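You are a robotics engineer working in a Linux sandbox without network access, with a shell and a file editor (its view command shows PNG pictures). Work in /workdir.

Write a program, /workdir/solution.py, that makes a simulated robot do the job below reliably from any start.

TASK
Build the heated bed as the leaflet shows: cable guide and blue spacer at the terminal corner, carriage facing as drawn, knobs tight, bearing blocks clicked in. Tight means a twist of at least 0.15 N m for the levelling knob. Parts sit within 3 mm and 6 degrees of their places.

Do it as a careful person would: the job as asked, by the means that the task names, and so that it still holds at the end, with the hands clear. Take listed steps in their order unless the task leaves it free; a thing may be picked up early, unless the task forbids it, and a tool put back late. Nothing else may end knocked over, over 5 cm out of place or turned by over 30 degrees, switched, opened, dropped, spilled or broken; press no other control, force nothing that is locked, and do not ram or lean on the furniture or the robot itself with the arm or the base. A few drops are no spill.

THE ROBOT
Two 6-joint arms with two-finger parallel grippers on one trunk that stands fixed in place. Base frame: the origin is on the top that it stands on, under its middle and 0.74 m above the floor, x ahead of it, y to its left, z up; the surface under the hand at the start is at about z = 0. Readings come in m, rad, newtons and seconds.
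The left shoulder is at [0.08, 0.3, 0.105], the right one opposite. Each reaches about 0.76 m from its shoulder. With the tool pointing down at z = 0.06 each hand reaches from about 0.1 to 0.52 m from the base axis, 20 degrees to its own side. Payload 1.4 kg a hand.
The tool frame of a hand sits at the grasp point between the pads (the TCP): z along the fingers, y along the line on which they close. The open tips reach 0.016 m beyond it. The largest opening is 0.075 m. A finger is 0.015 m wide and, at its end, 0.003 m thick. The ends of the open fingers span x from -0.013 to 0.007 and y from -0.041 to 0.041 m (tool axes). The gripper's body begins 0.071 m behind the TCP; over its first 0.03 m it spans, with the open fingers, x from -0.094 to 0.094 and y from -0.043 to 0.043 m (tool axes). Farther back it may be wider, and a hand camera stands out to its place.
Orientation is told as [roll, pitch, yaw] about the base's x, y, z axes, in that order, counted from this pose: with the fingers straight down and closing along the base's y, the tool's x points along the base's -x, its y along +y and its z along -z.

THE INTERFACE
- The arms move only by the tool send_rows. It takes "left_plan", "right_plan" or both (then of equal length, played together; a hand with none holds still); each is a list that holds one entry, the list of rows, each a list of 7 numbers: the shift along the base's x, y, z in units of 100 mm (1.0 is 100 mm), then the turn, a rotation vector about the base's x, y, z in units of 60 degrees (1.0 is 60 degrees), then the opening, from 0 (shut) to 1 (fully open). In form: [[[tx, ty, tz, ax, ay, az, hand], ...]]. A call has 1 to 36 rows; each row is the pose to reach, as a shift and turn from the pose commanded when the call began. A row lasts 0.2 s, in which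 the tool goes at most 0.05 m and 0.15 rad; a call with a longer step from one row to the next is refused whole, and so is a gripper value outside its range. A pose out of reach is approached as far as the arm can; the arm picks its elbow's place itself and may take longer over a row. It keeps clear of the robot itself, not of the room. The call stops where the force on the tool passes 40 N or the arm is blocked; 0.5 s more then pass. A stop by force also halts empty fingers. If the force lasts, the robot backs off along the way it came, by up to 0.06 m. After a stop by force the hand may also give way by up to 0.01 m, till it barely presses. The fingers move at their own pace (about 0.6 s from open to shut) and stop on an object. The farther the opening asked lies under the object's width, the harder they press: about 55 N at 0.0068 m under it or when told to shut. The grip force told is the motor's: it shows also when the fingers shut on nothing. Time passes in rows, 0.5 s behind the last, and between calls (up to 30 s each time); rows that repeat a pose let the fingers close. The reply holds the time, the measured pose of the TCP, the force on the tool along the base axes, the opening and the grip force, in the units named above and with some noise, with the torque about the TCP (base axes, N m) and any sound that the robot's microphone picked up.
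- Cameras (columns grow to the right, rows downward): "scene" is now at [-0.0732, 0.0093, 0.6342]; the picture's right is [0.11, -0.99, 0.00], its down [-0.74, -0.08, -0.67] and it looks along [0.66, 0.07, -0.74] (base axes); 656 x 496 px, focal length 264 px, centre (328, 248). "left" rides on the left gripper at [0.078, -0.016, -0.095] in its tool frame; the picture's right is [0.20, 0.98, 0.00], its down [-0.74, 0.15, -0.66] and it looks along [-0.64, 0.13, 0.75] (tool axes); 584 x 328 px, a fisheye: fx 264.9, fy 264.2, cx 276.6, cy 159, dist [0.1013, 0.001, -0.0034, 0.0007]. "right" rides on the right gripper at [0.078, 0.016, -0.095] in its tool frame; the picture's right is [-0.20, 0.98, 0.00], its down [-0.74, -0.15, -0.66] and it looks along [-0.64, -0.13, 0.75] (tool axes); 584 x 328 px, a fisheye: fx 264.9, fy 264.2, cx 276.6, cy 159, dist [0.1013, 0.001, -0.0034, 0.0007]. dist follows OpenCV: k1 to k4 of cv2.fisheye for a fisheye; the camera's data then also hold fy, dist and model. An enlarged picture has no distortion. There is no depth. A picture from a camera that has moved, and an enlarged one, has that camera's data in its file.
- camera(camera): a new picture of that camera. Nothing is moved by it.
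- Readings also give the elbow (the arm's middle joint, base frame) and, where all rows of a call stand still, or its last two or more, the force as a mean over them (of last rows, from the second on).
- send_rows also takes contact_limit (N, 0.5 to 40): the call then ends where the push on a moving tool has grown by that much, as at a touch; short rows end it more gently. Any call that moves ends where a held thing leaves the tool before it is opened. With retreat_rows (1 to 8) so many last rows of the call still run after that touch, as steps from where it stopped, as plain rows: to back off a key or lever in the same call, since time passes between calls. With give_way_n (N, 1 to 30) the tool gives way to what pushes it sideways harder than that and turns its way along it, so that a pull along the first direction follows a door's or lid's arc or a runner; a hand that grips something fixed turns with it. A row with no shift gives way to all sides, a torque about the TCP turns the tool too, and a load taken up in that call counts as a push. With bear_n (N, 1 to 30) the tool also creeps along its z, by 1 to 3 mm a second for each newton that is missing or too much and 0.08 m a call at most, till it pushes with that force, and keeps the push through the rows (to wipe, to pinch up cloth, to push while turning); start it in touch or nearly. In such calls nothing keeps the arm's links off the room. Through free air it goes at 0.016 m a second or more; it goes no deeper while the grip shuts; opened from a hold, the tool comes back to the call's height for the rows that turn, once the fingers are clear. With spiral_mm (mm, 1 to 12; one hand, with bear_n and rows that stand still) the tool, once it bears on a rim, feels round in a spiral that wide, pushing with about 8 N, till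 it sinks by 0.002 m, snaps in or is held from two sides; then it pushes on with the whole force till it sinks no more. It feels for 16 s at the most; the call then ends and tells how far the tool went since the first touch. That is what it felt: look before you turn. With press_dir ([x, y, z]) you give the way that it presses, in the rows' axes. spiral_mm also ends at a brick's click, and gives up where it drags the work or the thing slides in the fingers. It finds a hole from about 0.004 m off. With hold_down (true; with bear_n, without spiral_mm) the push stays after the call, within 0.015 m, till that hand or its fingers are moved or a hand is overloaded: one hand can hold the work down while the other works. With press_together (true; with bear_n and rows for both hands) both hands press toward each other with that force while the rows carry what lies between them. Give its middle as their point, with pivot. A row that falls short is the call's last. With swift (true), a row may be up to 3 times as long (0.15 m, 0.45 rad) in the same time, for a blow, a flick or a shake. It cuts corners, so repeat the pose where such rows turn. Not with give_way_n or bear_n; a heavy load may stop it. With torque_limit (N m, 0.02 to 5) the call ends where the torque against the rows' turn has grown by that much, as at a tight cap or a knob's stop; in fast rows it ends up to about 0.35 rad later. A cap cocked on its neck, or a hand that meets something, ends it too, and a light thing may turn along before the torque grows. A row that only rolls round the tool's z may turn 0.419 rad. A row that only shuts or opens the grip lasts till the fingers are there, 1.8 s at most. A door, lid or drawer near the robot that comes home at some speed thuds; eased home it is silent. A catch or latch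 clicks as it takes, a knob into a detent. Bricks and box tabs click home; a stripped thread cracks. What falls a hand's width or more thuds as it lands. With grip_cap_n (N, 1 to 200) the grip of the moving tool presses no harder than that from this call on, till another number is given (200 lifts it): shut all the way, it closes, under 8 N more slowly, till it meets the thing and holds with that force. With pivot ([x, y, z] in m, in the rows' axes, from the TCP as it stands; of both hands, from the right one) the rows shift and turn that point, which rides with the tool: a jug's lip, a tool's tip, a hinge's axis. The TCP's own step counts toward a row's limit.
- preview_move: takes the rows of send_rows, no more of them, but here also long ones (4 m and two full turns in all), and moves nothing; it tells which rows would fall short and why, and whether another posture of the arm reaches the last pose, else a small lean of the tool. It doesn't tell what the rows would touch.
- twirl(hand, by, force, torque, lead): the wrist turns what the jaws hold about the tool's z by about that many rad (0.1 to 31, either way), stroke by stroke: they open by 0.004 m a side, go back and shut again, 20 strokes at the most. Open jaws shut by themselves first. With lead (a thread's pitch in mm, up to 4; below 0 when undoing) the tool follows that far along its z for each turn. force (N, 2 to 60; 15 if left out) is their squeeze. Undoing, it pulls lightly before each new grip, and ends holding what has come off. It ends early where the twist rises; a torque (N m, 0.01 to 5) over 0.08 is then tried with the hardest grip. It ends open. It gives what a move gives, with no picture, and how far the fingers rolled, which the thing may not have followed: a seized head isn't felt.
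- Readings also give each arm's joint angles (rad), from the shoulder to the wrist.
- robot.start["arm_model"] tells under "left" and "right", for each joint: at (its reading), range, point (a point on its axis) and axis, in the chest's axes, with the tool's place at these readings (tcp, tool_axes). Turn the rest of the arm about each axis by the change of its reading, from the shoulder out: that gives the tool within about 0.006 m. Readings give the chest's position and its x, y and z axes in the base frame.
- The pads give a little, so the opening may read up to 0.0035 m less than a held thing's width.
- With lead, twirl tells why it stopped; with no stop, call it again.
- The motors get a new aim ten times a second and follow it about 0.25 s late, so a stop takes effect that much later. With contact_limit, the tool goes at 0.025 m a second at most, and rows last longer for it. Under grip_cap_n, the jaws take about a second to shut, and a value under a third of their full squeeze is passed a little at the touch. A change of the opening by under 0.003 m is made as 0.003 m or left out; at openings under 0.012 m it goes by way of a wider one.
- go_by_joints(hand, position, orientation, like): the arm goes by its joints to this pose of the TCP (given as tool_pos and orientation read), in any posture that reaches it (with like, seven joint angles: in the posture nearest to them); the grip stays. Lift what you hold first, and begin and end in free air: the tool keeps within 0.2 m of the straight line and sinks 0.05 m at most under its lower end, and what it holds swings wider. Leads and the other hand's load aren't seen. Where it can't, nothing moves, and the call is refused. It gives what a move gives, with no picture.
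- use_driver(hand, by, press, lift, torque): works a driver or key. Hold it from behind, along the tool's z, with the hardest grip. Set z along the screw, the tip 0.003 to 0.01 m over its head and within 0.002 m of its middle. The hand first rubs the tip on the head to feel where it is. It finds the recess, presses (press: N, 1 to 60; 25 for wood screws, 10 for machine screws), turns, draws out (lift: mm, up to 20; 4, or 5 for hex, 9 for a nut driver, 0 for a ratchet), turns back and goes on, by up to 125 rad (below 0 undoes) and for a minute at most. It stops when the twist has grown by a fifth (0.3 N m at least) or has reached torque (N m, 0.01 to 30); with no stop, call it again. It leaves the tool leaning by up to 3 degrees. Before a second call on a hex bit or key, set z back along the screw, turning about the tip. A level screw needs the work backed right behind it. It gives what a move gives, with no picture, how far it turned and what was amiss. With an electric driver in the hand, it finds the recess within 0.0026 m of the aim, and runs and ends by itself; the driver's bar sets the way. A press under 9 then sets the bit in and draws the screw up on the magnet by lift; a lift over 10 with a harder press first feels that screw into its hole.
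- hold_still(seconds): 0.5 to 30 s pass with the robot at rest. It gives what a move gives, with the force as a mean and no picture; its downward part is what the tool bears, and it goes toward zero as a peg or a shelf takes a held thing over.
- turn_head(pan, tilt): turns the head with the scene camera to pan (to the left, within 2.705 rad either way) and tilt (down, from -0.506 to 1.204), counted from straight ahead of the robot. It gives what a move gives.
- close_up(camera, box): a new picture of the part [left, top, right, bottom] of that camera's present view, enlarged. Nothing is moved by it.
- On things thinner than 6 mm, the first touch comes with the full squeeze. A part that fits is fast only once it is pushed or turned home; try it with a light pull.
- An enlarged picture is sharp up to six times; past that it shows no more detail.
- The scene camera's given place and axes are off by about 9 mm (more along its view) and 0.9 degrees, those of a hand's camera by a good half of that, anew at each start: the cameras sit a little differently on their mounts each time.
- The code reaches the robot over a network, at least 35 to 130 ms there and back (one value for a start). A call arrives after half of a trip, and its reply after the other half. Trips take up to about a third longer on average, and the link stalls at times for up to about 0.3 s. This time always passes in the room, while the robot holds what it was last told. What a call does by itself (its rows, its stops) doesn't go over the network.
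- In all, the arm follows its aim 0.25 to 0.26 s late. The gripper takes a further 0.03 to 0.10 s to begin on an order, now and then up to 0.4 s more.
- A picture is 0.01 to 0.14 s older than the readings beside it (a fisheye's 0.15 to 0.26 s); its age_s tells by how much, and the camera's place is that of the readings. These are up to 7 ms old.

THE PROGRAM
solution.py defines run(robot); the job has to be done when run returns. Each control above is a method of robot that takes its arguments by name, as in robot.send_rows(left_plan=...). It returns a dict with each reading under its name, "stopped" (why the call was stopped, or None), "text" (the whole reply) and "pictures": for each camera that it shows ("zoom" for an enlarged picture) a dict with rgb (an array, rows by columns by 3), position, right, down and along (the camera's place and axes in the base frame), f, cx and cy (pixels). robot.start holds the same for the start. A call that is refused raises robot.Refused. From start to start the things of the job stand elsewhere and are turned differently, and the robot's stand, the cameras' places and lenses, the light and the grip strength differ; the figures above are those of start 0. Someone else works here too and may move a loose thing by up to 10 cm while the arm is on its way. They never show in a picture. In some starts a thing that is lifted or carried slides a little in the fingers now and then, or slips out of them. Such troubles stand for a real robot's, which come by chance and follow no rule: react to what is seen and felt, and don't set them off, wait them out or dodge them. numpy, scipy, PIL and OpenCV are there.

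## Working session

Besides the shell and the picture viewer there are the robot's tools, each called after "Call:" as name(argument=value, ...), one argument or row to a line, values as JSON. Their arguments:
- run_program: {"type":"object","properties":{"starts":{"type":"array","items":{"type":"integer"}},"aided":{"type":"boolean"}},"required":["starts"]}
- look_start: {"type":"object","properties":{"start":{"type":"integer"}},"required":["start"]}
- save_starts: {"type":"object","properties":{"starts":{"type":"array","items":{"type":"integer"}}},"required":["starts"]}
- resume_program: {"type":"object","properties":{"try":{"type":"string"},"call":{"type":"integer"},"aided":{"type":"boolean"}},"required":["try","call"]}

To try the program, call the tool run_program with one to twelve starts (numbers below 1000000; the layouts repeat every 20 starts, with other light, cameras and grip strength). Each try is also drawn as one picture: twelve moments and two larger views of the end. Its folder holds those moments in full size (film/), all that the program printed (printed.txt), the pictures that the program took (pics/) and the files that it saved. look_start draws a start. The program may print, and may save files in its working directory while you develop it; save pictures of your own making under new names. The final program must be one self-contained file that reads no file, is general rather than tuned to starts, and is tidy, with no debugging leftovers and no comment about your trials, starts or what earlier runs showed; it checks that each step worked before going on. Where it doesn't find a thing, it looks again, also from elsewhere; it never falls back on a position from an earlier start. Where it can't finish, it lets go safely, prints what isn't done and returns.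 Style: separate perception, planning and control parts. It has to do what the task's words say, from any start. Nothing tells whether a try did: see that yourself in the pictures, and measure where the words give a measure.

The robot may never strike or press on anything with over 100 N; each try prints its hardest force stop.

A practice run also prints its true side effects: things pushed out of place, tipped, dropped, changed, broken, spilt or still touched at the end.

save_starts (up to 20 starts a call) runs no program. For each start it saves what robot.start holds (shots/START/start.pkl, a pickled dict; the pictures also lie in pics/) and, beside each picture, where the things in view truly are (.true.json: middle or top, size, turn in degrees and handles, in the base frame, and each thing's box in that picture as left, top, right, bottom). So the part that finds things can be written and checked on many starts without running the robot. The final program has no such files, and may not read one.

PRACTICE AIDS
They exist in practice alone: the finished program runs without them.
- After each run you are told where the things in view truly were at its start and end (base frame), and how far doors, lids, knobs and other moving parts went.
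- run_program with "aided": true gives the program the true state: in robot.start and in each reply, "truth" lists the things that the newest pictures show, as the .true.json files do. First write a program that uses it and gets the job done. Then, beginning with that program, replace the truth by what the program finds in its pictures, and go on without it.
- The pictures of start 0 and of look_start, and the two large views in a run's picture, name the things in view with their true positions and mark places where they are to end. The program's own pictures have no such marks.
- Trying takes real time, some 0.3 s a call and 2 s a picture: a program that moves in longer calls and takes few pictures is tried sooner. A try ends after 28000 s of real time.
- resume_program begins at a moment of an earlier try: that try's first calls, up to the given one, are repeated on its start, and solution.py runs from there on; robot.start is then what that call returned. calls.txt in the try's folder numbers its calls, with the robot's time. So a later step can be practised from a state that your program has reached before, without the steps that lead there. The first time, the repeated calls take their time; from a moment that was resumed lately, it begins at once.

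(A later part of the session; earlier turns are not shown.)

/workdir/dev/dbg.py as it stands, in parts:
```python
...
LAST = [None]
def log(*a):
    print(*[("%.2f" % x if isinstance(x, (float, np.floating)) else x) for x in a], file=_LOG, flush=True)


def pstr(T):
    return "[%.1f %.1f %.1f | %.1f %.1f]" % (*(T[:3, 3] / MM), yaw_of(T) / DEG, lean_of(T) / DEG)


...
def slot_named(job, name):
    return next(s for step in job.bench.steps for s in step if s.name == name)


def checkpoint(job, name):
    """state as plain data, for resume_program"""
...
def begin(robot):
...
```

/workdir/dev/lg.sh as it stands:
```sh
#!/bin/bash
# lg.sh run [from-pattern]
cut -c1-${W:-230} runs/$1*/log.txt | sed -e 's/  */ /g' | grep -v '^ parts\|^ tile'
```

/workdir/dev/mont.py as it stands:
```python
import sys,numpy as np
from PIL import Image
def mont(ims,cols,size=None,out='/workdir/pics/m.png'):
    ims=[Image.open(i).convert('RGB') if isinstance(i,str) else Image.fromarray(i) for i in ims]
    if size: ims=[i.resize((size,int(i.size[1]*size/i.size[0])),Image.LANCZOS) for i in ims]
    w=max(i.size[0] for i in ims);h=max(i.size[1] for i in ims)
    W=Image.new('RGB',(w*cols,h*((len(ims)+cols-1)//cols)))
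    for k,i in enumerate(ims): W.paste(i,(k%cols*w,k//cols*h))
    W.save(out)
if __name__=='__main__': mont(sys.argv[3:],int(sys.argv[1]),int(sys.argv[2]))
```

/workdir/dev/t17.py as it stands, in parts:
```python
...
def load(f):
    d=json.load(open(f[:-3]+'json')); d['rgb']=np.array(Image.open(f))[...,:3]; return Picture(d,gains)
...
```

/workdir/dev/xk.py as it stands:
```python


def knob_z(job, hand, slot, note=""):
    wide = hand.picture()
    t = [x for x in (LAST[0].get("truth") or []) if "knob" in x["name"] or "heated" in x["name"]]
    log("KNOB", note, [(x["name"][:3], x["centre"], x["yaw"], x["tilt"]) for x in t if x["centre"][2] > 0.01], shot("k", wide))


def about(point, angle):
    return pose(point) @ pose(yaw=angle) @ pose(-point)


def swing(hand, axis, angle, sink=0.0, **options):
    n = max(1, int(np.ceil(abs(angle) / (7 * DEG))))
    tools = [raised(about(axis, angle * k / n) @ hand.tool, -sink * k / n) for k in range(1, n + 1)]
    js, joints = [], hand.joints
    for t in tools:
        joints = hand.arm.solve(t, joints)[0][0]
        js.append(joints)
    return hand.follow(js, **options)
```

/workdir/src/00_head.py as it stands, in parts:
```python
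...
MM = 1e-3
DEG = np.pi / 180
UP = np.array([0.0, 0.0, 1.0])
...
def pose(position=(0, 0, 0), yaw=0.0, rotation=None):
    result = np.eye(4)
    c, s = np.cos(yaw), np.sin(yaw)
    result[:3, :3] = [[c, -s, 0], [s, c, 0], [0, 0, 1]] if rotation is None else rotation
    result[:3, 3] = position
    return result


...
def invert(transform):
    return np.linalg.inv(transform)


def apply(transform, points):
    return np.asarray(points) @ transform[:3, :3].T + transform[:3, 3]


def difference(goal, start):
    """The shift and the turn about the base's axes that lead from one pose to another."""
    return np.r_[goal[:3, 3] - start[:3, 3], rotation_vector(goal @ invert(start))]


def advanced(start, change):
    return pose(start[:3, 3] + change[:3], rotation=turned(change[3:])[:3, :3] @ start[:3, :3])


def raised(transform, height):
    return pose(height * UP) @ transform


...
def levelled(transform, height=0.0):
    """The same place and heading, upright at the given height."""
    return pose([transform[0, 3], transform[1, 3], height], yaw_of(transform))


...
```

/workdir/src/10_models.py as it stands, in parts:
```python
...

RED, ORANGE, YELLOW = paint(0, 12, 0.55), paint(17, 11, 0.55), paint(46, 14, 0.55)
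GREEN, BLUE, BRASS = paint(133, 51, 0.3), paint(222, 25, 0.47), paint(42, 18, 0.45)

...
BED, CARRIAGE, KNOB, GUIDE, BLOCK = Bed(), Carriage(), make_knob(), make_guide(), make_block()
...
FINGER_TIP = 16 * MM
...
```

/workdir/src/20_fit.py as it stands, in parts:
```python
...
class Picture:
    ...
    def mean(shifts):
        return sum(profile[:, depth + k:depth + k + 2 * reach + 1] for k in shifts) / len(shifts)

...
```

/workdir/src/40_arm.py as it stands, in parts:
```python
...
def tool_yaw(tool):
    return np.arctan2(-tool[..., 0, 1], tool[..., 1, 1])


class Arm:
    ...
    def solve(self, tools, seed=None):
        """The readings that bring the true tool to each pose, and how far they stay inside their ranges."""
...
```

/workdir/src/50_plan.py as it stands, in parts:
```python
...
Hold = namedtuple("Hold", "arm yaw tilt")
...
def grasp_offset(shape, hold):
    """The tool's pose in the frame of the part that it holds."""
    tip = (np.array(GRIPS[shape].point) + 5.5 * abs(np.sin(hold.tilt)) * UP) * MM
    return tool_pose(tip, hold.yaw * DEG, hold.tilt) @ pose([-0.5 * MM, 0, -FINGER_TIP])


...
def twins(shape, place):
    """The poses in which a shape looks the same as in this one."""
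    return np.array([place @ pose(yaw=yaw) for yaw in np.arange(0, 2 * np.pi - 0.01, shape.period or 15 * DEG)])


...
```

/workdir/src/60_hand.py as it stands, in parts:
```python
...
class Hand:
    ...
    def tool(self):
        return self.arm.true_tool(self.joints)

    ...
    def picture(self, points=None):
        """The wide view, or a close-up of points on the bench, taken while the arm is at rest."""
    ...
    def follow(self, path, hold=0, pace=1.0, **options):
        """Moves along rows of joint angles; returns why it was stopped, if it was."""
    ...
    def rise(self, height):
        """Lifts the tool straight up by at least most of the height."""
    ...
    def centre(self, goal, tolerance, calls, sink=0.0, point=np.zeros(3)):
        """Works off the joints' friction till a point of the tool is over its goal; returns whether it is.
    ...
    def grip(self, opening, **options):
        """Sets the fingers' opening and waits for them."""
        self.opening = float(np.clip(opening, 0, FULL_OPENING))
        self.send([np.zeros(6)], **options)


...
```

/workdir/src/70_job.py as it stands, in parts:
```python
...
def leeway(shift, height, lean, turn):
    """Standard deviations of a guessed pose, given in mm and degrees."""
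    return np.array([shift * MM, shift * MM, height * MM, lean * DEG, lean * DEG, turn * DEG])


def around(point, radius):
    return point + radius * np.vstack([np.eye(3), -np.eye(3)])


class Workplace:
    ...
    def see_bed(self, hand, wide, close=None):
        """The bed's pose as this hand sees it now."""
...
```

View /workdir/pics/m.png

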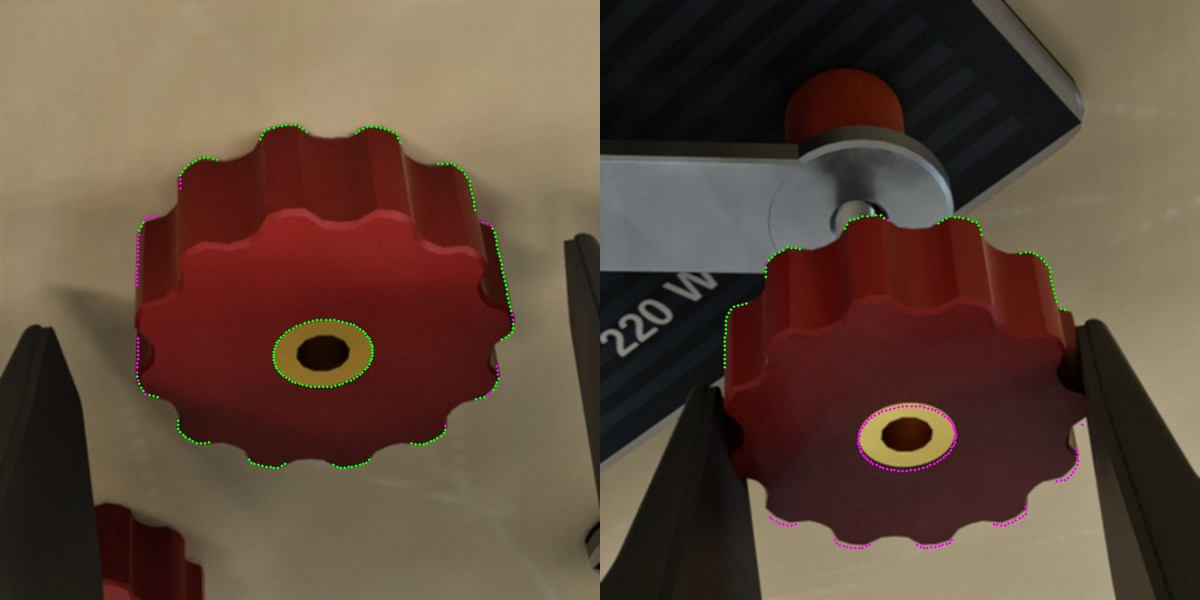

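```bash
cd /workdir; python3 - <<'EOF'
from PIL import Image; import numpy as np
im=np.array(Image.open('pics/m.png').convert('RGB')).astype(float)
for n,(x,y) in dict(glare=(950,500),glare2=(1000,400),glare3=(800,480),side=(870,260),brass=(870,440),table=(900,580),table2=(1100,200),orange=(850,100),finger=(680,520),grey=(700,200),leftbrass=(285,355),leftdark=(300,440)).items():
    r,g,b=im[y-3:y+4,x-3:x+4].mean((0,1)); top=max(r,g,b)
    print(n,round(r),round(g),round(b),'hue %.0f sat %.2f'%(np.degrees(np.arctan2(3**.5*(g-b),2*r-g-b)),(top-min(r,g,b))/(top+4)))
EOF
cat dev/t14.py dev/t15.py dev/lib.py; ls shots | head -30
```

```text
glare 66 36 34 hue 3 sat 0.46
glare2 60 32 31 hue 2 sat 0.45
glare3 50 28 27 hue 1 sat 0.42
side 88 19 12 hue 5 sat 0.83
brass 189 171 93 hue 50 sat 0.50
table 161 147 120 hue 40 sat 0.25
table2 129 118 96 hue 42 sat 0.25
orange 66 17 6 hue 10 sat 0.86
finger 23 20 16 hue 34 sat 0.26
grey 110 115 118 hue -158 sat 0.07
leftbrass 136 105 39 hue 42 sat 0.69
leftdark 59 19 17 hue 2 sat 0.66
from lib import *
NAME={'cable guide':GUIDE,'short spacer':SHORT_SPACER,'tall spacer':TALL_SPACER,'levelling knob':KNOB,'bearing block':BLOCK}
def tp(t): return pose([*t['centre'][:2],0],t['yaw']*DEG)
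def scenepic(d):
    p=Picture(d,np.ones(3));pts=apply(invert(p.read_pose),bench_grid());ok=p.shows(pts)
    return Picture(d,white_balance(p.colours(p.pixels(pts))[ok]))
if __name__=='__main__':
  for s in range(20):
    st=startof(s);T=truthof(s);pic=scenepic(st['pictures']['scene']);C=pic.read_pose;t0=time.time()
    out=[]
    for sh,nm in((BED,'heated bed'),(CARRIAGE,'bed carriage')):
        tr=[t for t in T if t['name']==nm]
        r,share=match_plan(surface_map(pic,C,[]),bed_plan if sh is BED else carriage_plan,.19,np.arange(0,90,5)*DEG)
        f=find_flat(sh,pic,C,[],[.01,.01,.015,.02,.02,.06])
        if tr: out.append('%s share %.2f d%.0f'%(nm[-3:],share,ground_gap(r,tp(tr[0]))/MM)+(' none' if f is None else ' fit d%.0f a%.0f s%.2f'%(ground_gap(C@f.pose,tp(tr[0]))/MM,wrap(yaw_of(C@f.pose)-yaw_of(tp(tr[0])))/DEG,f.support)))
        else: out.append('%s hidden share %.2f %s'%(nm,share,f is not None))
    L,share=match_plan(surface_map(pic,C,[]),leaflet_plan,.28,np.arange(-40,41,2)*DEG);tr=[t for t in T if t['name']=='leaflet']
    if tr: out.append('leaf %.2f %s %.0f'%(share,(invert(tp(tr[0])@pose(yaw=90*DEG))@L)[:2,3]/MM,wrap(yaw_of(L)-tr[0]['yaw']*DEG-90*DEG)/DEG))
    print(s,'f%.0f'%pic.f,*out,'%.1fs'%(time.time()-t0),sep=' | ')
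from t14 import *
from cal0 import truecam
def cmp(S,T):
    out=[];used=set()
    for g in S:
        c=apply(g.pose,g.shape.centre)[:2]
        cand=[(np.linalg.norm(c-t['centre'][:2]),i) for i,t in enumerate(T) if NAME.get(t['name']) is g.shape]
        d,i=min(cand) if cand else (9,0)
        if d>.025: out.append('FALSE %s %s %.2f'%(g.shape.name,c,g.overlap))
        else: used.add(i);out.append('%s%.0f/%.2f'%(g.shape.name[:2],d/MM,g.overlap)+('/%.0f'%(wrap(yaw_of(g.pose)-T[i]['yaw']*DEG,g.shape.period)/DEG) if g.shape.period>1 else ''))
    return out,len([t for t in T if t['name'] in NAME])-len(used)
def ign(L): return lambda p:(not on_bench(p)) or (lambda q:q[0]>0 and abs(q[1])<.22+.6*q[0])(apply(invert(L),p))
if __name__=='__main__':
  for s in range(20):
    st=startof(s);T=truthof(s);pic=scenepic(st['pictures']['scene']);C=pic.read_pose
    f=find_flat(BED,pic,C,[],[.01,.01,.015,.02,.02,.06]);B=tp([t for t in T if t['name']=='heated bed'][0]);C=B@invert(f.pose)
    L=tp([t for t in T if t['name']=='leaflet'][0])@pose(yaw=90*DEG)@pose([-.0965,0,0]);t0=time.time()
    S=find_small_parts(pic,C,placed(BED.raised[1:],f.pose),ign(L));o,miss=cmp(S,T)
    print(s,'miss',miss,*o,'%.1f'%(time.time()-t0))
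  for s,run in enumerate(('runs/004_start0','runs/004_start1')):
    st=startof(s);T=truthof(s);B=tp([t for t in T if t['name']=='heated bed'][0]);L=tp([t for t in T if t['name']=='leaflet'][0])@pose(yaw=90*DEG)@pose([-.0965,0,0])
    for h in('right','left'):
        A=armof(st,h);g=white_balance(st['pictures'][h]['rgb'][:120,150:420])
        for k in range(0,24,4):
            p,rd=pickle.load(open(f'{run}/{h}{k:02d}.pkl','rb'));pic=Picture(p,g);C=truecam(s,h,p,rd);t0=time.time()
            S=find_small_parts(pic,C,placed(fingers(rd[h+'_gripper_width']),invert(A.mount))+placed(BED.raised[1:],invert(C)@B),ign(L));o,miss=cmp(S,T)
            print(s,h,k,*o,'%.1f'%(time.time()-t0))
import sys,glob,pickle,json,time
sys.path.insert(0,'/workdir/dev')
from mont import mont
for _f in sorted(glob.glob('/workdir/src/*.py')): exec(compile(open(_f).read(),_f,'exec'))
np.set_printoptions(precision=2,suppress=True,linewidth=170)
def startof(s): return pickle.load(open(f'/workdir/shots/{s}/start.pkl','rb'))
def truthof(s): return json.load(open(f'/workdir/shots/{s}/pics/000_scene.true.json'))['things']
def readtool(rd,h): return pose(rd[h+'_tool_pos'],rotation=Rotation.from_euler('xyz',rd[h+'_orientation']).as_matrix()@FINGERS_DOWN)
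def armof(st,h): return Arm(st['arm_model'][h],np.array(st['chest position']),invert(readtool(st,h))@camera_pose(st['pictures'][h]))
def overlay(pic,T,outline,blockers=(),reach=3,im=None):
    im=pic.rgb.clip(0,255).astype('u1').copy() if im is None else im
    m=match_edges(pic,T,outline,list(blockers),reach)
    for r in m:
        u=pic.pixels(apply(T,r[:3]));e=abs((u-r[3:5])@r[5:7])
        cv2.circle(im,tuple(u.round().astype(int)),1,(0,255,0) if r[7]>0 and e<1.2 else (255,0,255),-1)
    return im
0
1
10
11
12
13
14
15
16
17
18
19
2
3
4
5
6
7
8
9
```

```bash
cd /workdir; sed -i 's/RED, ORANGE, YELLOW = paint(0, 12, 0.55), paint(17, 11, 0.55), paint(46, 14, 0.55)/RED, ORANGE, YELLOW = paint(-2, 13, 0.33), paint(17, 11, 0.47), paint(46, 14, 0.52)/; s/paint(42, 18, 0.45)/paint(44, 20, 0.3)/' src/10_models.py; cd dev; python3 t15.py 2>&1 | cut -c1-200; cd ..; python3 dev/build.py dev/xk.py dev/x9.py runs/021_start0/ck_carriage.pkl
```

```text
0 miss 1 kn1/0.70 kn1/0.74 kn0/0.73 kn1/0.76 be2/0.85/2 be0/0.89/-4 be1/0.95/0 ca6/0.75/177 or1/0.94 or2/0.95 or1/0.93 0.1
1 miss 0 kn6/0.73 kn1/0.84 kn1/0.84 kn2/0.86 be1/0.86/6 be3/0.94/-3 be2/0.94/-5 ca3/0.90/4 or2/0.90 or2/0.85 or2/0.92 bl2/0.51 0.1
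2 miss 1 kn2/0.80 kn2/0.80 kn1/0.85 kn3/0.82 be2/0.91/4 be2/0.93/-5 be1/0.91/-9 ca2/0.83/-2 or3/0.94 or2/0.94 or2/0.96 0.1
3 miss 1 kn1/0.78 kn1/0.82 kn2/0.80 be5/0.94/-1 be5/0.87/-1 be3/0.90/7 ca2/0.77/3 or0/0.99 or1/0.99 or1/0.96 bl2/0.66 0.1
4 miss 2 kn3/0.88 kn3/0.85 be5/0.92/2 be4/0.92/-6 be2/0.92/6 ca6/0.68/-177 or3/0.84 or3/0.94 or4/0.88 0.1
5 miss 4 kn2/0.69 kn0/0.69 kn1/0.75 kn0/0.74 be2/0.85/6 be1/0.97/-2 be1/0.92/-6 or1/0.98 0.1
6 miss 1 kn1/0.78 kn1/0.80 kn1/0.79 kn2/0.80 be0/0.94/-1 be1/0.90/-10 be1/0.92/-8 ca1/0.75/-6 or1/0.96 or2/0.98 or3/0.97 0.1
7 miss 1 kn2/0.69 kn3/0.72 kn3/0.74 be5/0.95/4 be3/0.95/0 be4/0.93/-1 ca2/0.59/5 or2/0.93 or3/1.00 or4/0.97 0.1
8 miss 2 kn3/0.71 kn1/0.74 kn1/0.76 be2/0.89/4 be5/0.82/-22 be2/0.91/-8 ca2/0.67/-11 or0/0.98 or1/0.92 or1/0.96 0.1
9 miss 4 kn2/0.70 kn3/0.69 kn2/0.74 kn3/0.73 be3/0.91/-6 be4/0.77/5 ca1/0.55/21 or3/0.96 0.1
10 miss 1 kn3/0.73 kn3/0.74 kn3/0.75 kn4/0.80 be2/0.91/2 be2/0.96/-3 be1/0.91/5 ca8/0.75/164 or2/0.98 or3/1.00 or3/0.94 0.1
11 miss 2 kn1/0.78 kn1/0.78 kn1/0.79 be1/0.92/-9 be0/0.89/-5 ca1/0.79/10 or1/0.95 or2/0.96 or1/0.97 0.1
12 miss 0 kn4/0.75 kn7/0.82 kn6/0.80 kn7/0.81 be6/0.90/5 be5/0.93/1 be6/0.92/7 ca5/0.80/7 or6/0.95 or4/0.97 or6/0.97 bl6/0.65 0.1
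13 miss 1 kn1/0.75 kn1/0.77 kn1/0.78 kn1/0.81 be1/0.91/7 be1/0.92/-6 ca3/0.56/3 or1/0.97 or1/0.97 or1/0.99 bl1/0.60 0.1
14 miss 0 kn2/0.72 kn5/0.74 kn4/0.79 kn5/0.79 be4/0.92/12 be3/0.89/-5 be4/0.87/0 ca3/0.65/-8 or2/0.98 or4/0.96 or3/0.95 bl4/0.60 0.1
15 miss 0 kn2/0.74 kn3/0.77 kn4/0.75 kn3/0.78 be5/0.81/-3 be3/0.94/3 be2/0.95/1 ca2/0.69/0 or2/0.94 or2/0.96 or3/0.94 bl3/0.57 0.1
16 miss 0 kn3/0.77 kn3/0.78 kn4/0.80 kn4/0.82 be6/0.74/-8 be3/0.97/-2 be3/0.91/-2 ca5/0.76/6 or4/0.93 or3/0.97 or5/0.97 bl4/0.58 0.1
17 miss 0 kn1/0.74 kn1/0.74 kn2/0.75 kn2/0.78 be3/0.94/1 be1/0.91/4 be1/0.96/0 ca2/0.71/-9 or2/0.97 or2/0.96 or2/0.97 bl1/0.62 0.1
18 miss 0 kn6/0.74 kn2/0.84 kn3/0.85 kn4/0.88 be4/0.94/-1 be2/0.92/6 be3/0.95/0 ca5/0.82/1 or3/0.87 or4/0.86 or5/0.89 bl2/0.64 0.1
19 miss 2 kn4/0.71 kn2/0.72 kn2/0.74 kn3/0.75 be6/0.71/-79 be4/0.94/-4 be2/0.91/0 ca2/0.66/9 or2/0.96 or3/0.96 0.1
Traceback (most recent call last):
  File "/workdir/dev/t15.py", line 25, in <module>
    p,rd=pickle.load(open(f'{run}/{h}{k:02d}.pkl','rb'));pic=Picture(p,g);C=truecam(s,h,p,rd);t0=time.time()
                     ~~~~^^^^^^^^^^^^^^^^^^^^^^^^^^^^^^
FileNotFoundError: [Errno 2] No such file or directory: 'runs/004_start0/right00.pkl'
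resume at call 349 of runs/021_start0
1935 lines
```

Call:
resume_program(
  try="021_start0",
  call=349,
  aided=true,
)

```text
start 0: the program ran to its end; ended at 375 s after 82 calls; force stops 0; side effects: hb wheel2 is still touched; picture: runs/025_start0/film.png
truly, at the start (base frame, m): heated bed middle [0.337, 0.079, 0.017], turned -98.0 degrees; cable guide middle [0.261, -0.076, 0.009], turned -102.0 degrees; short spacer middle [0.184, -0.162, 0.007], turned -26.0 degrees; tall spacer middle [0.236, -0.205, 0.009], turned 34.0 degrees; tall spacer middle [0.212, -0.121, 0.009], turned -67.0 degrees; tall spacer middle [0.301, -0.198, 0.009], turned 10.0 degrees; bed carriage middle [0.301, 0.373, 0.014], turned 91.0 degrees; levelling knob middle [0.306, -0.289, 0.007], turned -72.0 degrees; levelling knob middle [0.456, -0.113, 0.007], turned -100.0 degrees; levelling knob middle [0.389, -0.098, 0.007], turned -151.0 degrees; levelling knob middle [0.384, -0.204, 0.007], turned 29.0 degrees; bearing block middle [0.496, -0.182, 0.013], turned 165.0 degrees; bearing block middle [0.563, -0.173, 0.013], turned 79.0 degrees; bearing block middle [0.61, -0.293, 0.013], turned 43.0 degrees; leaflet middle [0.619, 0.09, 0.133], turned -90.0 degrees
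truly, at the end (base frame, m): heated bed middle [0.337, 0.079, 0.017], turned -98.0 degrees; cable guide middle [0.442, 0.151, 0.012], turned -97.0 degrees; short spacer middle [0.433, 0.152, 0.015], turned -34.0 degrees; tall spacer middle [0.242, 0.007, 0.013], turned 88.0 degrees; tall spacer middle [0.265, 0.174, 0.013], turned -106.0 degrees; tall spacer middle [0.41, -0.017, 0.013], turned 47.0 degrees; bed carriage middle [0.337, 0.079, 0.036], turned -98.0 degrees; levelling knob middle [0.306, -0.289, 0.007], turned -72.0 degrees; levelling knob middle [0.456, -0.113, 0.007], turned -100.0 degrees; levelling knob middle [0.242, 0.007, 0.037], turned 120.0 degrees; levelling knob middle [0.384, -0.204, 0.007], turned 29.0 degrees; bearing block middle [0.496, -0.182, 0.013], turned 165.0 degrees; bearing block middle [0.563, -0.173, 0.013], turned 79.0 degrees; bearing block middle [0.61, -0.293, 0.013], turned 43.0 degrees; leaflet middle [0.619, 0.09, 0.133], turned -90.0 degrees
```

```bash
cd /workdir; W=220 dev/lg.sh 025 | grep -v "fit \|in tool" | tail -48
```

```text
start roll -1.51
CHECKPOINT held knob calls 364 time 337.00 real 14
 .365 t340.7 r n15 d[-139.2 99.83 43.61] at[253.26 -18.24 82.89] y141.3 F[-3.3 -3.1 -4. ] w38.6/22 Tz-0.07 
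 .366 t341.6 r n2 d[ -2.25 0.26 -17.5 ] at[247.86 -17.95 70.41] y142.2 F[1.2 2.3 2.3] w38.6/21 Tz-0.01 
 .370 t342.9 r n1 d[ 1.93 1.28 -3.03] at[248.68 -15.41 70.12] y142.0 F[2. 2.7 0.3] w38.6/21 Tz0.09 
 .371 t343.6 r n1 d[ 3.13 -1.84 -2.92] at[250.07 -16.16 68.87] y141.8 F[-1.4 -1.1 -0.3] w38.6/21 Tz0.00 
 .372 t344.4 r n1 d[ 1.2 -0.41 -2.93] at[250.23 -15.92 68.5 ] y141.8 F[0. 0.8 0.4] w38.6/21 Tz-0.03 
 .373 t345.2 r n1 d[ 0.73 -0.47 -2.91] at[250.45 -16.04 67.65] y141.7 F[-1.6 -1.8 1.5] w38.6/22 Tz-0.01 
 .374 t345.9 r n1 d[-0.43 0.25 -2.96] at[250.85 -16.26 63.24] y142.0 F[-0.3 0.1 1.3] w38.6/21 Tz-0.02 
 .375 t346.7 r n1 d[-0.69 -0.01 -3.01] at[251.82 -16.93 61.07] y141.8 F[-0.1 1.1 0.9] w38.6/22 Tz0.01 
 .376 t347.7 r n1 d[-2.74 1.43 -2.97] at[251.71 -17.18 57.81] y141.8 F[ 0.9 -0.6 0.8] w38.6/21 Tz0.01 
 .377 t348.4 r n1 d[-1.18 0.83 -0.48] at[251.3 -17.81 56.95] y141.7 F[1.3 0.6 2.3] w38.6/22 Tz0.03 
 .378 t349.2 r n1 d[-0.75 1.12 -0.51] at[250.48 -17.03 56.76] y141.7 F[1.7 2.1 1.7] w38.6/21 Tz0.02 
 .379 t350.0 r n1 d[-0.17 0.07 -0.45] at[249.94 -16.5 53.95] y141.7 F[-1.6 -1.8 0.5] w38.6/21 Tz-0.02 
 .380 t350.7 r n1 d[ 1.22 -0.35 -0.03] at[249.87 -16.32 53.93] y141.7 F[-1.4 -1.5 0.1] w38.6/22 Tz-0.05 
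 .381 t351.5 r n1 d[ 1.01 -0.23 -0.05] at[250.46 -15.43 53.18] y141.7 F[1.8 1.5 1. ] w38.6/21 Tz0.00 
 .382 t352.3 r n1 d[-0.14 -1.22 0.04] at[250.56 -15.27 53.35] y141.7 F[-1.8 -1.2 -1.2] w38.6/21 Tz-0.07 
LOOK [-0.28 1.22 10.19] [-0. -0.7 9.15]
 .386 t353.5 r n1 d[-0.77 0.67 -0.02] at[251.03 -15.34 53.19] y141.8 F[-0.5 -2.4 0.5] w38.6/21 Tz-0.02 
 .387 t354.3 r n1 d[-0.67 -0.39 0.04] at[250.89 -15.08 52.68] y141.8 F[-1.6 -1.9 0. ] w38.6/21 Tz0.01 
 .388 t355.1 r n1 d[ 1.29 -1.56 0.02] at[250.44 -15.44 52.61] y141.8 F[-0.3 0.6 0.6] w38.6/21 Tz0.04 
LOOK [-0.01 0.32 9.28] [-0.19 -0.6 8.64]
 .392 t356.3 r n1 d[-0.34 0.5 -0.02] at[250.56 -15.34 52.59] y141.7 F[1.3 4.1 1.6] w38.6/22 Tz0.03 
LOOK [0.23 0.16 9.44] [-0.3 -0.91 8.57]
 .396 t357.5 r n1 d[-0.08 0.94 -2.04] at[250.32 -15.84 52.07] y141.6 F[ 0. -0.7 2.4] w38.6/21 Tz0.03 
 .397 t358.3 r n1 d[ 0.12 0.46 -2.01] at[250.25 -15.94 52.07] y141.6 F[ 0.6 -0.5 2.7] w38.6/22 Tz0.00 
 .398 t359.1 r n1 d[ 0.08 0.47 -2. ] at[250.3 -14.68 48.45] y141.8 F[0.6 0.3 3.3] w38.6/21 Tz0.00 
 .399 t359.8 r n1 d[ 0.67 -0.9 -1.93] at[250.41 -14.52 48.45] y141.9 F[0.2 0.3 3.7] w38.6/22 Tz-0.02 
 .400 t360.6 r n1 d[ 0.52 -0.79 -1.94] at[250.33 -14.64 48.23] y141.9 F[-0.1 0.3 4.8] w38.6/21 Tz-0.04 
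TOUCH False [0.01 0.9 5.14] [-0.52 0.55 4.67] [-0.1 0.3 4.8]
CHECKPOINT touch calls 403 time 360.60 real 53
KNOB [('hea', [0.337, 0.079, 0.017], -98.0, 0), ('lev', [0.242, 0.006, 0.037], -38.0, 0)] d026
 .405 t362.7 r n5 d[-0.72 -1.93 -0.3 ] at[248.71 -14.81 48.45] y113.1 F[3. 5.5 5.9] w38.6/21 Tz0.12 
TURN 0 [-0.05 2. 5.39] [-0.05 0.36 4.97] [3. 5.5 5.9] [-0.11, 0.02, 0.12] [ 57.22 21.99 93.18 63.12 78.71 -57.66]
 .409 t364.7 r n5 d[-1.68 -0.65 -0.27] at[247.04 -15.68 48.01] y83.3 F[0.4 1.4 3.5] w38.6/22 Tz0.07 
TURN 1 [0.46 1.11 4.93] [0.12 0.36 4.92] [0.4 1.4 3.5] [0.0, -0.05, 0.07] [ 56.57 21.4 94.23 58.77 82.63 -28.51]
 .413 t366.8 r n5 d[-2.21 0.06 -0.21] at[245.45 -15.59 47.91] y53.2 F[2.3 4.4 6. ] w38.6/21 Tz0.09 
TURN 2 [0.83 0.24 4.86] [0.44 0.64 4.56] [2.3 4.4 6. ] [-0.15, -0.1, 0.09] [55.82 20.62 95.43 56.59 87.83 0.49]
 .417 t368.8 r n5 d[-2. 0.31 -0.16] at[244.38 -14.45 47.63] y23.3 F[0.5 1.8 6. ] w38.6/21 Tz0.12 
TURN 3 [ 0.95 -0.46 4.59] [0.27 0.07 5.1 ] [0.5 1.8 6. ] [0.02, -0.1, 0.12] [55.23 20.25 95.94 57.58 93.21 29.16]
 .421 t370.9 r n5 d[-1.82 1.29 -0.16] at[243.08 -12.98 47.56] y-6.7 F[0.1 0.1 4.6] w38.6/21 Tz0.09 
TURN 4 [-0.24 -1.15 4.52] [ 0.53 -0.16 4.53] [0.1 0.1 4.6] [-0.06, -0.08, 0.09] [55.04 20.18 95.94 61.22 97.47 58.91]
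 .425 t373.0 r n5 d[-2.4 2.94 -0.15] at[243.52 -11.67 47.1 ] y-37.4 F[-3.2 -3.8 1.8] w38.8/22 Tz0.09 
TURN 5 [-0.85 -1.63 4.02] [-0.05 1. 5.7 ] [-3.2 -3.8 1.8] [-0.12, -0.03, 0.09] [55.04 20.1 96. 66.27 98.98 90. ]
 .428 t375.0 r n5 d[-0.67 2.78 -0.15] at[244.9 -11.85 46.87] y-60.8 F[-2.2 -3.9 1.4] w38.6/22 Tz0.29 
TURN 6 [-0.93 -2.89 3.78] [ 0.23 -0.66 4.28] [-2.2 -3.9 1.4] [0.1, -0.1, 0.29] [ 55.22 20.87 95. 71.25 98.31 113.86]
KNOB [('hea', [0.337, 0.079, 0.017], -98.0, 0), ('lev', [0.242, 0.007, 0.037], 120.0, 0)] d055
CHECKPOINT turned calls 431 time 375.00 real 100
```

```bash
cd /workdir; cat > dev/x10.py <<'EOF'


def arc(hand, axis, angle, sink=0.0, step=7.4 * DEG, **options):
    n = max(1, int(np.ceil(abs(angle) / step)))
    js, joints = [], hand.joints
    for k in range(1, n + 1):
        joints = hand.arm.solve(raised(about(axis, angle * k / n) @ hand.tool, -sink * k / n), joints)[0][0]
        js.append(joints)
    return hand.follow(js, **options)


def truth_knob():
    return [(x["name"][:3], x["centre"], x["yaw"], x["tilt"]) for x in (LAST[0].get("truth") or []) if ("knob" in x["name"] or "heated" in x["name"]) and x["centre"][2] > 0.01]


def run(robot):
    job = begin(robot)
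    try:
        slot = slot_named(job, "knob 3")
        hand = job.hands[0]
        knob = hand.tool @ hand.load.in_tool
        offset = grasp_offset(KNOB, Hold(hand.arm, 0, 10 * DEG))
        hand.load = None
        first = np.array([hand.joints[5]])
        for stroke in range(16):
            hand.grip(52 * MM, grip_cap_n=200)
            back = hand.joints[5] + 105 * DEG
            arc(hand, knob[:3, 3], back, 0, 21 * DEG, pace=3, swift=True, hold=2)
            close = hand.picture(around(apply(knob, KNOB.centre), 0.03))
            fits = [job.fit(hand, KNOB, knob @ pose(yaw=t * DEG), [close], leeway(3, 2, 0.5, 12), (30, 20, 12, 7, 4, 3)) for t in (0, 10, 20)]
            fit = max(fits, key=lambda f: f.support)
            knob = levelled(fit.pose, fit.pose[2, 3])
            tools = twins(KNOB, knob) @ offset
            goal = tools[np.argmin(np.linalg.norm(tools[:, :3, :3] - hand.tool[:3, :3], axis=(1, 2)))]
            miss = difference(goal, hand.tool)
            log("BACK", stroke, pstr(knob), fit.support, miss / np.repeat([MM, DEG], 3), truth_knob(), "roll", hand.joints[5] / DEG)
            goal = advanced(goal, np.zeros(6))
            goal = about(knob[:3, 3], -miss[5]) @ goal
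            hand.centre(goal, 1.5 * MM, 3, 1.5 * MM, FINGER_TIP * UP)
            hand.grip(35 * MM)
            in_tool = invert(hand.tool) @ knob
            y0 = tool_yaw(hand.tool)
            st = arc(hand, knob[:3, 3], hand.joints[5] - 108 * DEG, 0.45 * MM, torque_limit=0.2)
            knob = hand.tool @ in_tool
            knob = levelled(knob, knob[2, 3])
            log("TURN", stroke, st, pstr(knob), hand.force, hand.twist, "roll", hand.joints[5] / DEG)
            if st:
                checkpoint(job, "stop%d" % stroke)
                wide = hand.picture()
                close = hand.picture(around(apply(knob, KNOB.centre), 0.04))
                bed = job.see_bed(hand, wide, close)
                fit = job.fit(hand, KNOB, knob, [close], leeway(3, 2, 0.5, 12), (12, 7, 4, 3))
                log("SEAT", (fit.pose[:3, 3] - apply(bed, slot.seat[:3, 3])) / MM, truth_knob())
                if fit.pose[2, 3] - apply(bed, slot.seat[:3, 3])[2] < 0.6 * MM:
                    break
        hand.grip(52 * MM)
        hand.rise(0.03)
    except Exception:
        log(traceback.format_exc())
        print("failed")
EOF
python3 dev/build.py dev/xk.py dev/x10.py runs/025_start0/ck_turned.pkl
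```

```text
resume at call 431 of runs/025_start0
1939 lines
```

Call:
resume_program(
  try="025_start0",
  call=431,
  aided=true,
)

```text
start 0: the program ran to its end; ended at 474 s after 69 calls; force stops 0; side effects: none; picture: runs/026_start0/film.png
truly, at the start (base frame, m): heated bed middle [0.337, 0.079, 0.017], turned -98.0 degrees; cable guide middle [0.261, -0.076, 0.009], turned -102.0 degrees; short spacer middle [0.184, -0.162, 0.007], turned -26.0 degrees; tall spacer middle [0.236, -0.205, 0.009], turned 34.0 degrees; tall spacer middle [0.212, -0.121, 0.009], turned -67.0 degrees; tall spacer middle [0.301, -0.198, 0.009], turned 10.0 degrees; bed carriage middle [0.301, 0.373, 0.014], turned 91.0 degrees; levelling knob middle [0.306, -0.289, 0.007], turned -72.0 degrees; levelling knob middle [0.456, -0.113, 0.007], turned -100.0 degrees; levelling knob middle [0.389, -0.098, 0.007], turned -151.0 degrees; levelling knob middle [0.384, -0.204, 0.007], turned 29.0 degrees; bearing block middle [0.496, -0.182, 0.013], turned 165.0 degrees; bearing block middle [0.563, -0.173, 0.013], turned 79.0 degrees; bearing block middle [0.61, -0.293, 0.013], turned 43.0 degrees; leaflet middle [0.619, 0.09, 0.133], turned -90.0 degrees
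truly, at the end (base frame, m): heated bed middle [0.335, 0.082, 0.017], turned -99.0 degrees; cable guide middle [0.442, 0.151, 0.012], turned -98.0 degrees; short spacer middle [0.433, 0.152, 0.015], turned -37.0 degrees; tall spacer middle [0.238, 0.013, 0.013], turned 87.0 degrees; tall spacer middle [0.265, 0.179, 0.013], turned -108.0 degrees; tall spacer middle [0.405, -0.016, 0.013], turned 45.0 degrees; bed carriage middle [0.336, 0.081, 0.036], turned -99.0 degrees; levelling knob middle [0.306, -0.289, 0.007], turned -72.0 degrees; levelling knob middle [0.456, -0.113, 0.007], turned -100.0 degrees; levelling knob middle [0.237, 0.012, 0.034], turned -50.0 degrees; levelling knob middle [0.384, -0.204, 0.007], turned 29.0 degrees; bearing block middle [0.496, -0.182, 0.013], turned 165.0 degrees; bearing block middle [0.563, -0.173, 0.013], turned 79.0 degrees; bearing block middle [0.61, -0.293, 0.013], turned 43.0 degrees; leaflet middle [0.619, 0.09, 0.133], turned -90.0 degrees
```

```bash
cd /workdir; W=260 dev/lg.sh 026 | grep -v "fit \|in tool" | tail -90
```

```text
 .433 t377.5 r n1 d[0. 0. 0.] at[243.83 -13.03 42.05] y-60.8 F[ 0.9 -1.9 1. ] w51.7/0 Tz0.33 {'grip_cap_n': 200} 
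 .434 t380.6 r n13 d[ 8.9 -1.41 -0.47] at[252.86 -15.8 39.99] y153.7 F[-1.1 -1.2 0. ] w51.7/0 Tz-0.01 {'swift': True} 
BACK 0 [246.9 -12.6 29.0 | -89.7 0.0] 0.86 [-3.72 2.41 10.21 0.12 -0.42 -3.5 ] [('hea', [0.337, 0.079, 0.017], -98.0, 0), ('lev', [0.242, 0.007, 0.037], 120.0, 0)] roll -99.05
 .437 t381.9 r n1 d[-2.72 1.54 -0.01] at[252.33 -14.92 39.89] y153.9 F[-0.6 -2.4 -0.3] w51.7/0 Tz-0.05 
 .438 t382.6 r n1 d[-1.33 0.44 0.02] at[248.01 -12.95 40.07] y154.2 F[-1. -2.3 -0.6] w51.7/0 Tz0.09 
 .439 t383.6 r n1 d[0. 0. 0.] at[247.8 -12.58 40.19] y154.3 F[ 0.6 -1.2 0.1] w38.6/27 Tz0.02 
 .440 t389.8 r n28 d[-5.14 -1.3 0.34] at[243.26 -9.92 39.44] y-51.4 F[3.1 5.4 3.4] w38.6/27 Tz0.11 {'torque_limit': 0.2} 
TURN 0 None [244.0 -10.2 28.2 | 64.6 0.0] [3.1 5.4 3.4] 0.11 roll 103.89
 .441 t390.8 r n1 d[0. 0. 0.] at[242.66 -11.01 38.73] y-52.1 F[2.3 2.6 2.1] w51.7/0 Tz0.02 {'grip_cap_n': 200} 
 .442 t393.7 r n12 d[ 2.72 4.15 -0.75] at[248.41 -10.1 39.9 ] y156.7 F[-0.6 -2.6 -0.8] w51.7/0 Tz0.01 {'swift': True} 
BACK 1 [244.6 -10.3 28.8 | 64.0 0.0] 0.89 [-1.45 -0.66 10.21 0.25 0.64 -2.8 ] [('hea', [0.336, 0.08, 0.017], -98.0, 0), ('lev', [0.24, 0.009, 0.036], -86.0, 0)] roll -100.51
 .445 t395.0 r n1 d[-0.77 -1.3 0.06] at[246.61 -8.42 39.5 ] y156.8 F[ 1.1 0.1 -0.4] w51.7/0 Tz0.01 
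 .446 t395.7 r n1 d[ 1.57 -2.78 0.08] at[246.59 -9. 39.4 ] y157.1 F[0.6 1.9 0.8] w51.7/0 Tz-0.10 
 .447 t396.5 r n1 d[ 0.21 -2.4 0.11] at[245.67 -10.51 39.45] y157.0 F[-0.2 1.8 0.6] w51.7/0 Tz0.02 
 .448 t397.5 r n1 d[0. 0. 0.] at[245.69 -10.46 39.51] y157.0 F[-2. -1.9 -0.2] w38.6/27 Tz0.01 
 .449 t405.1 r n29 d[-6.15 0.28 0.34] at[241.61 -10.57 39.02] y-51.5 F[2.6 1.8 0.1] w38.6/27 Tz0.10 {'torque_limit': 0.2} 
TURN 1 None [242.7 -11.1 28.3 | -144.6 0.0] [2.6 1.8 0.1] 0.10 roll 104.33
 .450 t405.9 r n1 d[0. 0. 0.] at[241.6 -10.91 38.95] y-51.5 F[-0.3 -1.8 -0.3] w51.7/0 Tz0.08 {'grip_cap_n': 200} 
 .451 t408.9 r n12 d[ 3.02 3.06 -0.14] at[246.82 -14.49 39.64] y156.6 F[-0.8 -2.9 -0.5] w51.7/0 Tz0.00 {'swift': True} 
BACK 2 [244.6 -9.9 28.2 | -115.1 0.0] 0.89 [ 0.34 4.38 9.49 0.97 0.54 -1.76] [('hea', [0.336, 0.08, 0.017], -98.0, 0), ('lev', [0.24, 0.009, 0.036], 65.0, 0)] roll -100.41
 .454 t410.1 r n1 d[ 1.24 2.7 -0.09] at[245.4 -10.56 40.11] y157.0 F[-0.2 1.2 -0.3] w51.7/0 Tz-0.06 
 .455 t411.2 r n1 d[0. 0. 0.] at[245.34 -10.64 40.33] y157.1 F[2.1 1.7 1.3] w38.5/27 Tz-0.07 
 .456 t418.0 r n29 d[-4.19 -0.23 0.47] at[241.21 -9.29 39.31] y-50.9 F[2.4 1.5 1.3] w38.6/27 Tz0.08 {'torque_limit': 0.2} 
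TURN 2 None [241.7 -10.4 27.2 | 37.0 0.0] [2.4 1.5 1.3] 0.08 roll 104.30
 .457 t419.0 r n1 d[0. 0. 0.] at[241.57 -9.25 39.75] y-51.0 F[ 0.5 -1.3 0. ] w51.7/0 Tz0.03 {'grip_cap_n': 200} 
 .458 t422.0 r n12 d[ 1.95 0.38 -0.43] at[244.47 -11.4 40.25] y157.5 F[-2.6 -3.7 -1. ] w51.7/0 Tz-0.01 {'swift': True} 
BACK 3 [244.2 -10.5 28.0 | 66.2 0.0] 0.91 [ 2.05 0.39 8.85 0.29 -0. -1.3 ] [('hea', [0.336, 0.08, 0.017], -99.0, 0), ('lev', [0.239, 0.009, 0.035], -143.0, 0)] roll -101.17
 .461 t423.2 r n1 d[ 2.18 -0.24 -0.08] at[244.05 -10.43 39.57] y157.5 F[-2.8 -2.3 -1.3] w51.7/0 Tz0.02 
 .462 t423.9 r n1 d[ 3.33 -1.7 -0.01] at[245.57 -10.07 39.74] y157.8 F[-1.3 0.2 0.1] w51.7/0 Tz-0.01 
 .463 t424.7 r n1 d[ 0.77 -1.27 0.02] at[245.99 -10.42 39.79] y157.7 F[-2.3 -3.2 -0.8] w51.7/0 Tz0.01 
 .464 t425.7 r n1 d[0. 0. 0.] at[246. -10.4 40.06] y157.7 F[-4.4 -2.7 -0.6] w38.6/28 Tz-0.04 
 .465 t432.1 r n29 d[-7.91 0.38 0.46] at[240.38 -8.53 39.21] y-51.2 F[ 0.8 0.7 -0.4] w38.6/28 Tz0.10 {'torque_limit': 0.2} 
TURN 3 None [242.0 -9.3 27.2 | -142.6 0.0] [ 0.8 0.7 -0.4] 0.10 roll 104.32
 .466 t433.1 r n1 d[0. 0. 0.] at[240.42 -9.18 39.21] y-51.2 F[1.4 0.6 0.2] w51.7/0 Tz0.05 {'grip_cap_n': 200} 
 .467 t436.0 r n12 d[ 2.96 3.22 -0.68] at[246.24 -12.61 39.43] y157.0 F[-0.8 -2.2 0.7] w51.7/0 Tz-0.06 {'swift': True} 
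BACK 4 [243.5 -9.4 27.2 | -112.8 0.0] 0.91 [-0.47 2.64 8.82 0.65 0.79 0.18] [('hea', [0.335, 0.08, 0.017], -99.0, 0), ('lev', [0.238, 0.009, 0.035], 7.0, 0)] roll -100.51
 .470 t437.3 r n1 d[0.31 0.48 0.05] at[244.52 -9.25 39.47] y157.0 F[-2.6 -3.7 -1.1] w51.7/0 Tz-0.02 
 .471 t438.1 r n1 d[ 2.45 -0.91 -0.03] at[244.61 -9. 39.14] y157.3 F[-0.1 1.1 0.3] w51.7/0 Tz0.00 
 .472 t438.8 r n1 d[ 1.22 -1.43 0.04] at[245.36 -9.45 39.03] y157.1 F[-2.4 -0.3 -0.4] w51.7/0 Tz0.06 
 .473 t439.8 r n1 d[0. 0. 0.] at[245.4 -9.19 39.22] y157.3 F[-2.1 -1.4 -0.6] w38.6/27 Tz0.04 
 .474 t447.4 r n29 d[-7.8 -0.12 0.5 ] at[239.86 -8.26 38.87] y-40.6 F[-0.2 -0.4 -0.1] w38.6/27 Tz-0.08 {'torque_limit': 0.2} stopped in row 29 (right hand): the torque grew by the amount asked; the commanded pose is now the measured one ['stopped in row 
TURN 4 stopped in row 29 (right hand): the torque grew by the amount asked; the commanded pose is now the measured one [241.8 -8.7 26.8 | 49.3 0.0] [-0.2 -0.4 -0.1] -0.08 roll 93.76
CHECKPOINT stop4 calls 474 time 447.40 real 172
SEAT [ 0.48 -0.42 2.12] [('hea', [0.335, 0.081, 0.017], -99.0, 0), ('lev', [0.238, 0.011, 0.035], 169.0, 0)]
 .478 t448.9 r n1 d[0. 0. 0.] at[240.32 -8.2 39.15] y-40.6 F[ 1.3 0. -0.4] w51.7/0 Tz0.00 {'grip_cap_n': 200} 
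 .479 t451.9 r n12 d[ 3.32 2.72 -0.74] at[250.61 -16.52 39.32] y157.4 F[-2.6 -4.1 -0.1] w51.7/0 Tz-0.09 {'swift': True} 
BACK 5 [241.4 -7.4 26.3 | 49.3 0.0] 0.82 [-6.41 9.52 7.75 1.16 1.08 11.86] [('hea', [0.335, 0.081, 0.017], -99.0, 0), ('lev', [0.238, 0.011, 0.035], 169.0, 0)] roll -101.62
 .482 t453.1 r n1 d[-4.85 5.9 0.04] at[241. -9.69 39.65] y158.2 F[-2.9 -6.8 -1.3] w51.7/0 Tz0.05 
 .483 t454.0 r n1 d[ 2.48 0.74 -0.07] at[240.53 -8.3 40.82] y157.8 F[-0.9 -0.1 0.8] w51.7/0 Tz-0.02 
 .484 t454.8 r n1 d[ 2.64 -0.37 -0.03] at[241.3 -6.54 40. ] y157.8 F[-1.9 -3.8 -1.1] w51.7/0 Tz0.01 
 .485 t455.7 r n1 d[0. 0. 0.] at[241.76 -5.82 41.1 ] y157.8 F[-0.8 -3.9 0.1] w37.7/22 Tz0.01 
 .486 t462.2 r n29 d[-4.54 -3.84 0.47] at[240.79 -8.12 40.31] y-50.5 F[2.3 0.9 2.4] w37.7/21 Tz0.05 {'torque_limit': 0.2} 
TURN 5 None [241.7 -7.0 25.5 | -159.0 0.0] [2.3 0.9 2.4] 0.05 roll 103.73
 .487 t463.1 r n1 d[0. 0. 0.] at[240.67 -8.32 40.26] y-50.5 F[-0.1 -3.2 -0.6] w51.7/0 Tz0.08 {'grip_cap_n': 200} 
 .488 t466.1 r n12 d[ 3.37 4.98 -1.24] at[245.62 -3.1 37.76] y156.8 F[ 2. 2.3 -0.2] w51.7/0 Tz-0.05 {'swift': True} 
BACK 6 [242.0 -6.9 26.5 | -145.4 0.0] 0.83 [-1.34 -4.54 9.65 -0.02 0.7 -2.32] [('hea', [0.335, 0.082, 0.017], -99.0, 0), ('lev', [0.237, 0.012, 0.034], -25.0, 0)] roll -99.73
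 .491 t467.4 r n1 d[-0.22 -4. 0.09] at[242.1 -3.65 35.1 ] y157.2 F[-0.5 0. -0.4] w51.7/0 Tz-0.02 
 .492 t468.2 r n1 d[ 2.79 -2.76 -0.04] at[242.01 -4.8 34.69] y157.5 F[0.8 3.4 0.7] w51.7/0 Tz-0.05 
 .493 t469.0 r n1 d[ 2.19 -1.88 -0.05] at[242.51 -6.86 35.22] y157.2 F[1.8 5. 0.3] w51.7/0 Tz0.00 
 .494 t469.9 r n1 d[0. 0. 0.] at[241.8 -5.75 34.84] y157.2 F[0.9 3.2 1. ] w38.4/27 Tz0.08 
 .495 t471.2 r n29 d[-4.65 -3.35 0.48] at[239.96 -3.77 34.88] y148.3 F[-0.7 -1.7 0.7] w37.7/24 Tz0.02 {'torque_limit': 0.2} stopped in row 3 (right hand): the torque grew by the amount asked; the commanded pose is now the measured one ['stopped in row 3 
TURN 6 stopped in row 3 (right hand): the torque grew by the amount asked; the commanded pose is now the measured one [239.9 -4.9 26.5 | -154.3 0.0] [-0.7 -1.7 0.7] 0.02 roll -91.33
CHECKPOINT stop6 calls 495 time 471.20 real 218
SEAT [-3.01 1.82 -0.12] [('hea', [0.335, 0.082, 0.017], -99.0, 0), ('lev', [0.237, 0.012, 0.034], -50.0, 0)]
 .499 t472.6 r n1 d[0. 0. 0.] at[240.13 -3.49 34.99] y148.3 F[0.5 1.5 1.1] w51.7/0 Tz-0.01 
 .500 t473.7 r n2 d[ 1.47 -0.68 34.96] at[239.14 -4.51 61.74] y148.3 F[ 2.8 3.8 -0.7] w51.7/0 Tz0.00 
```

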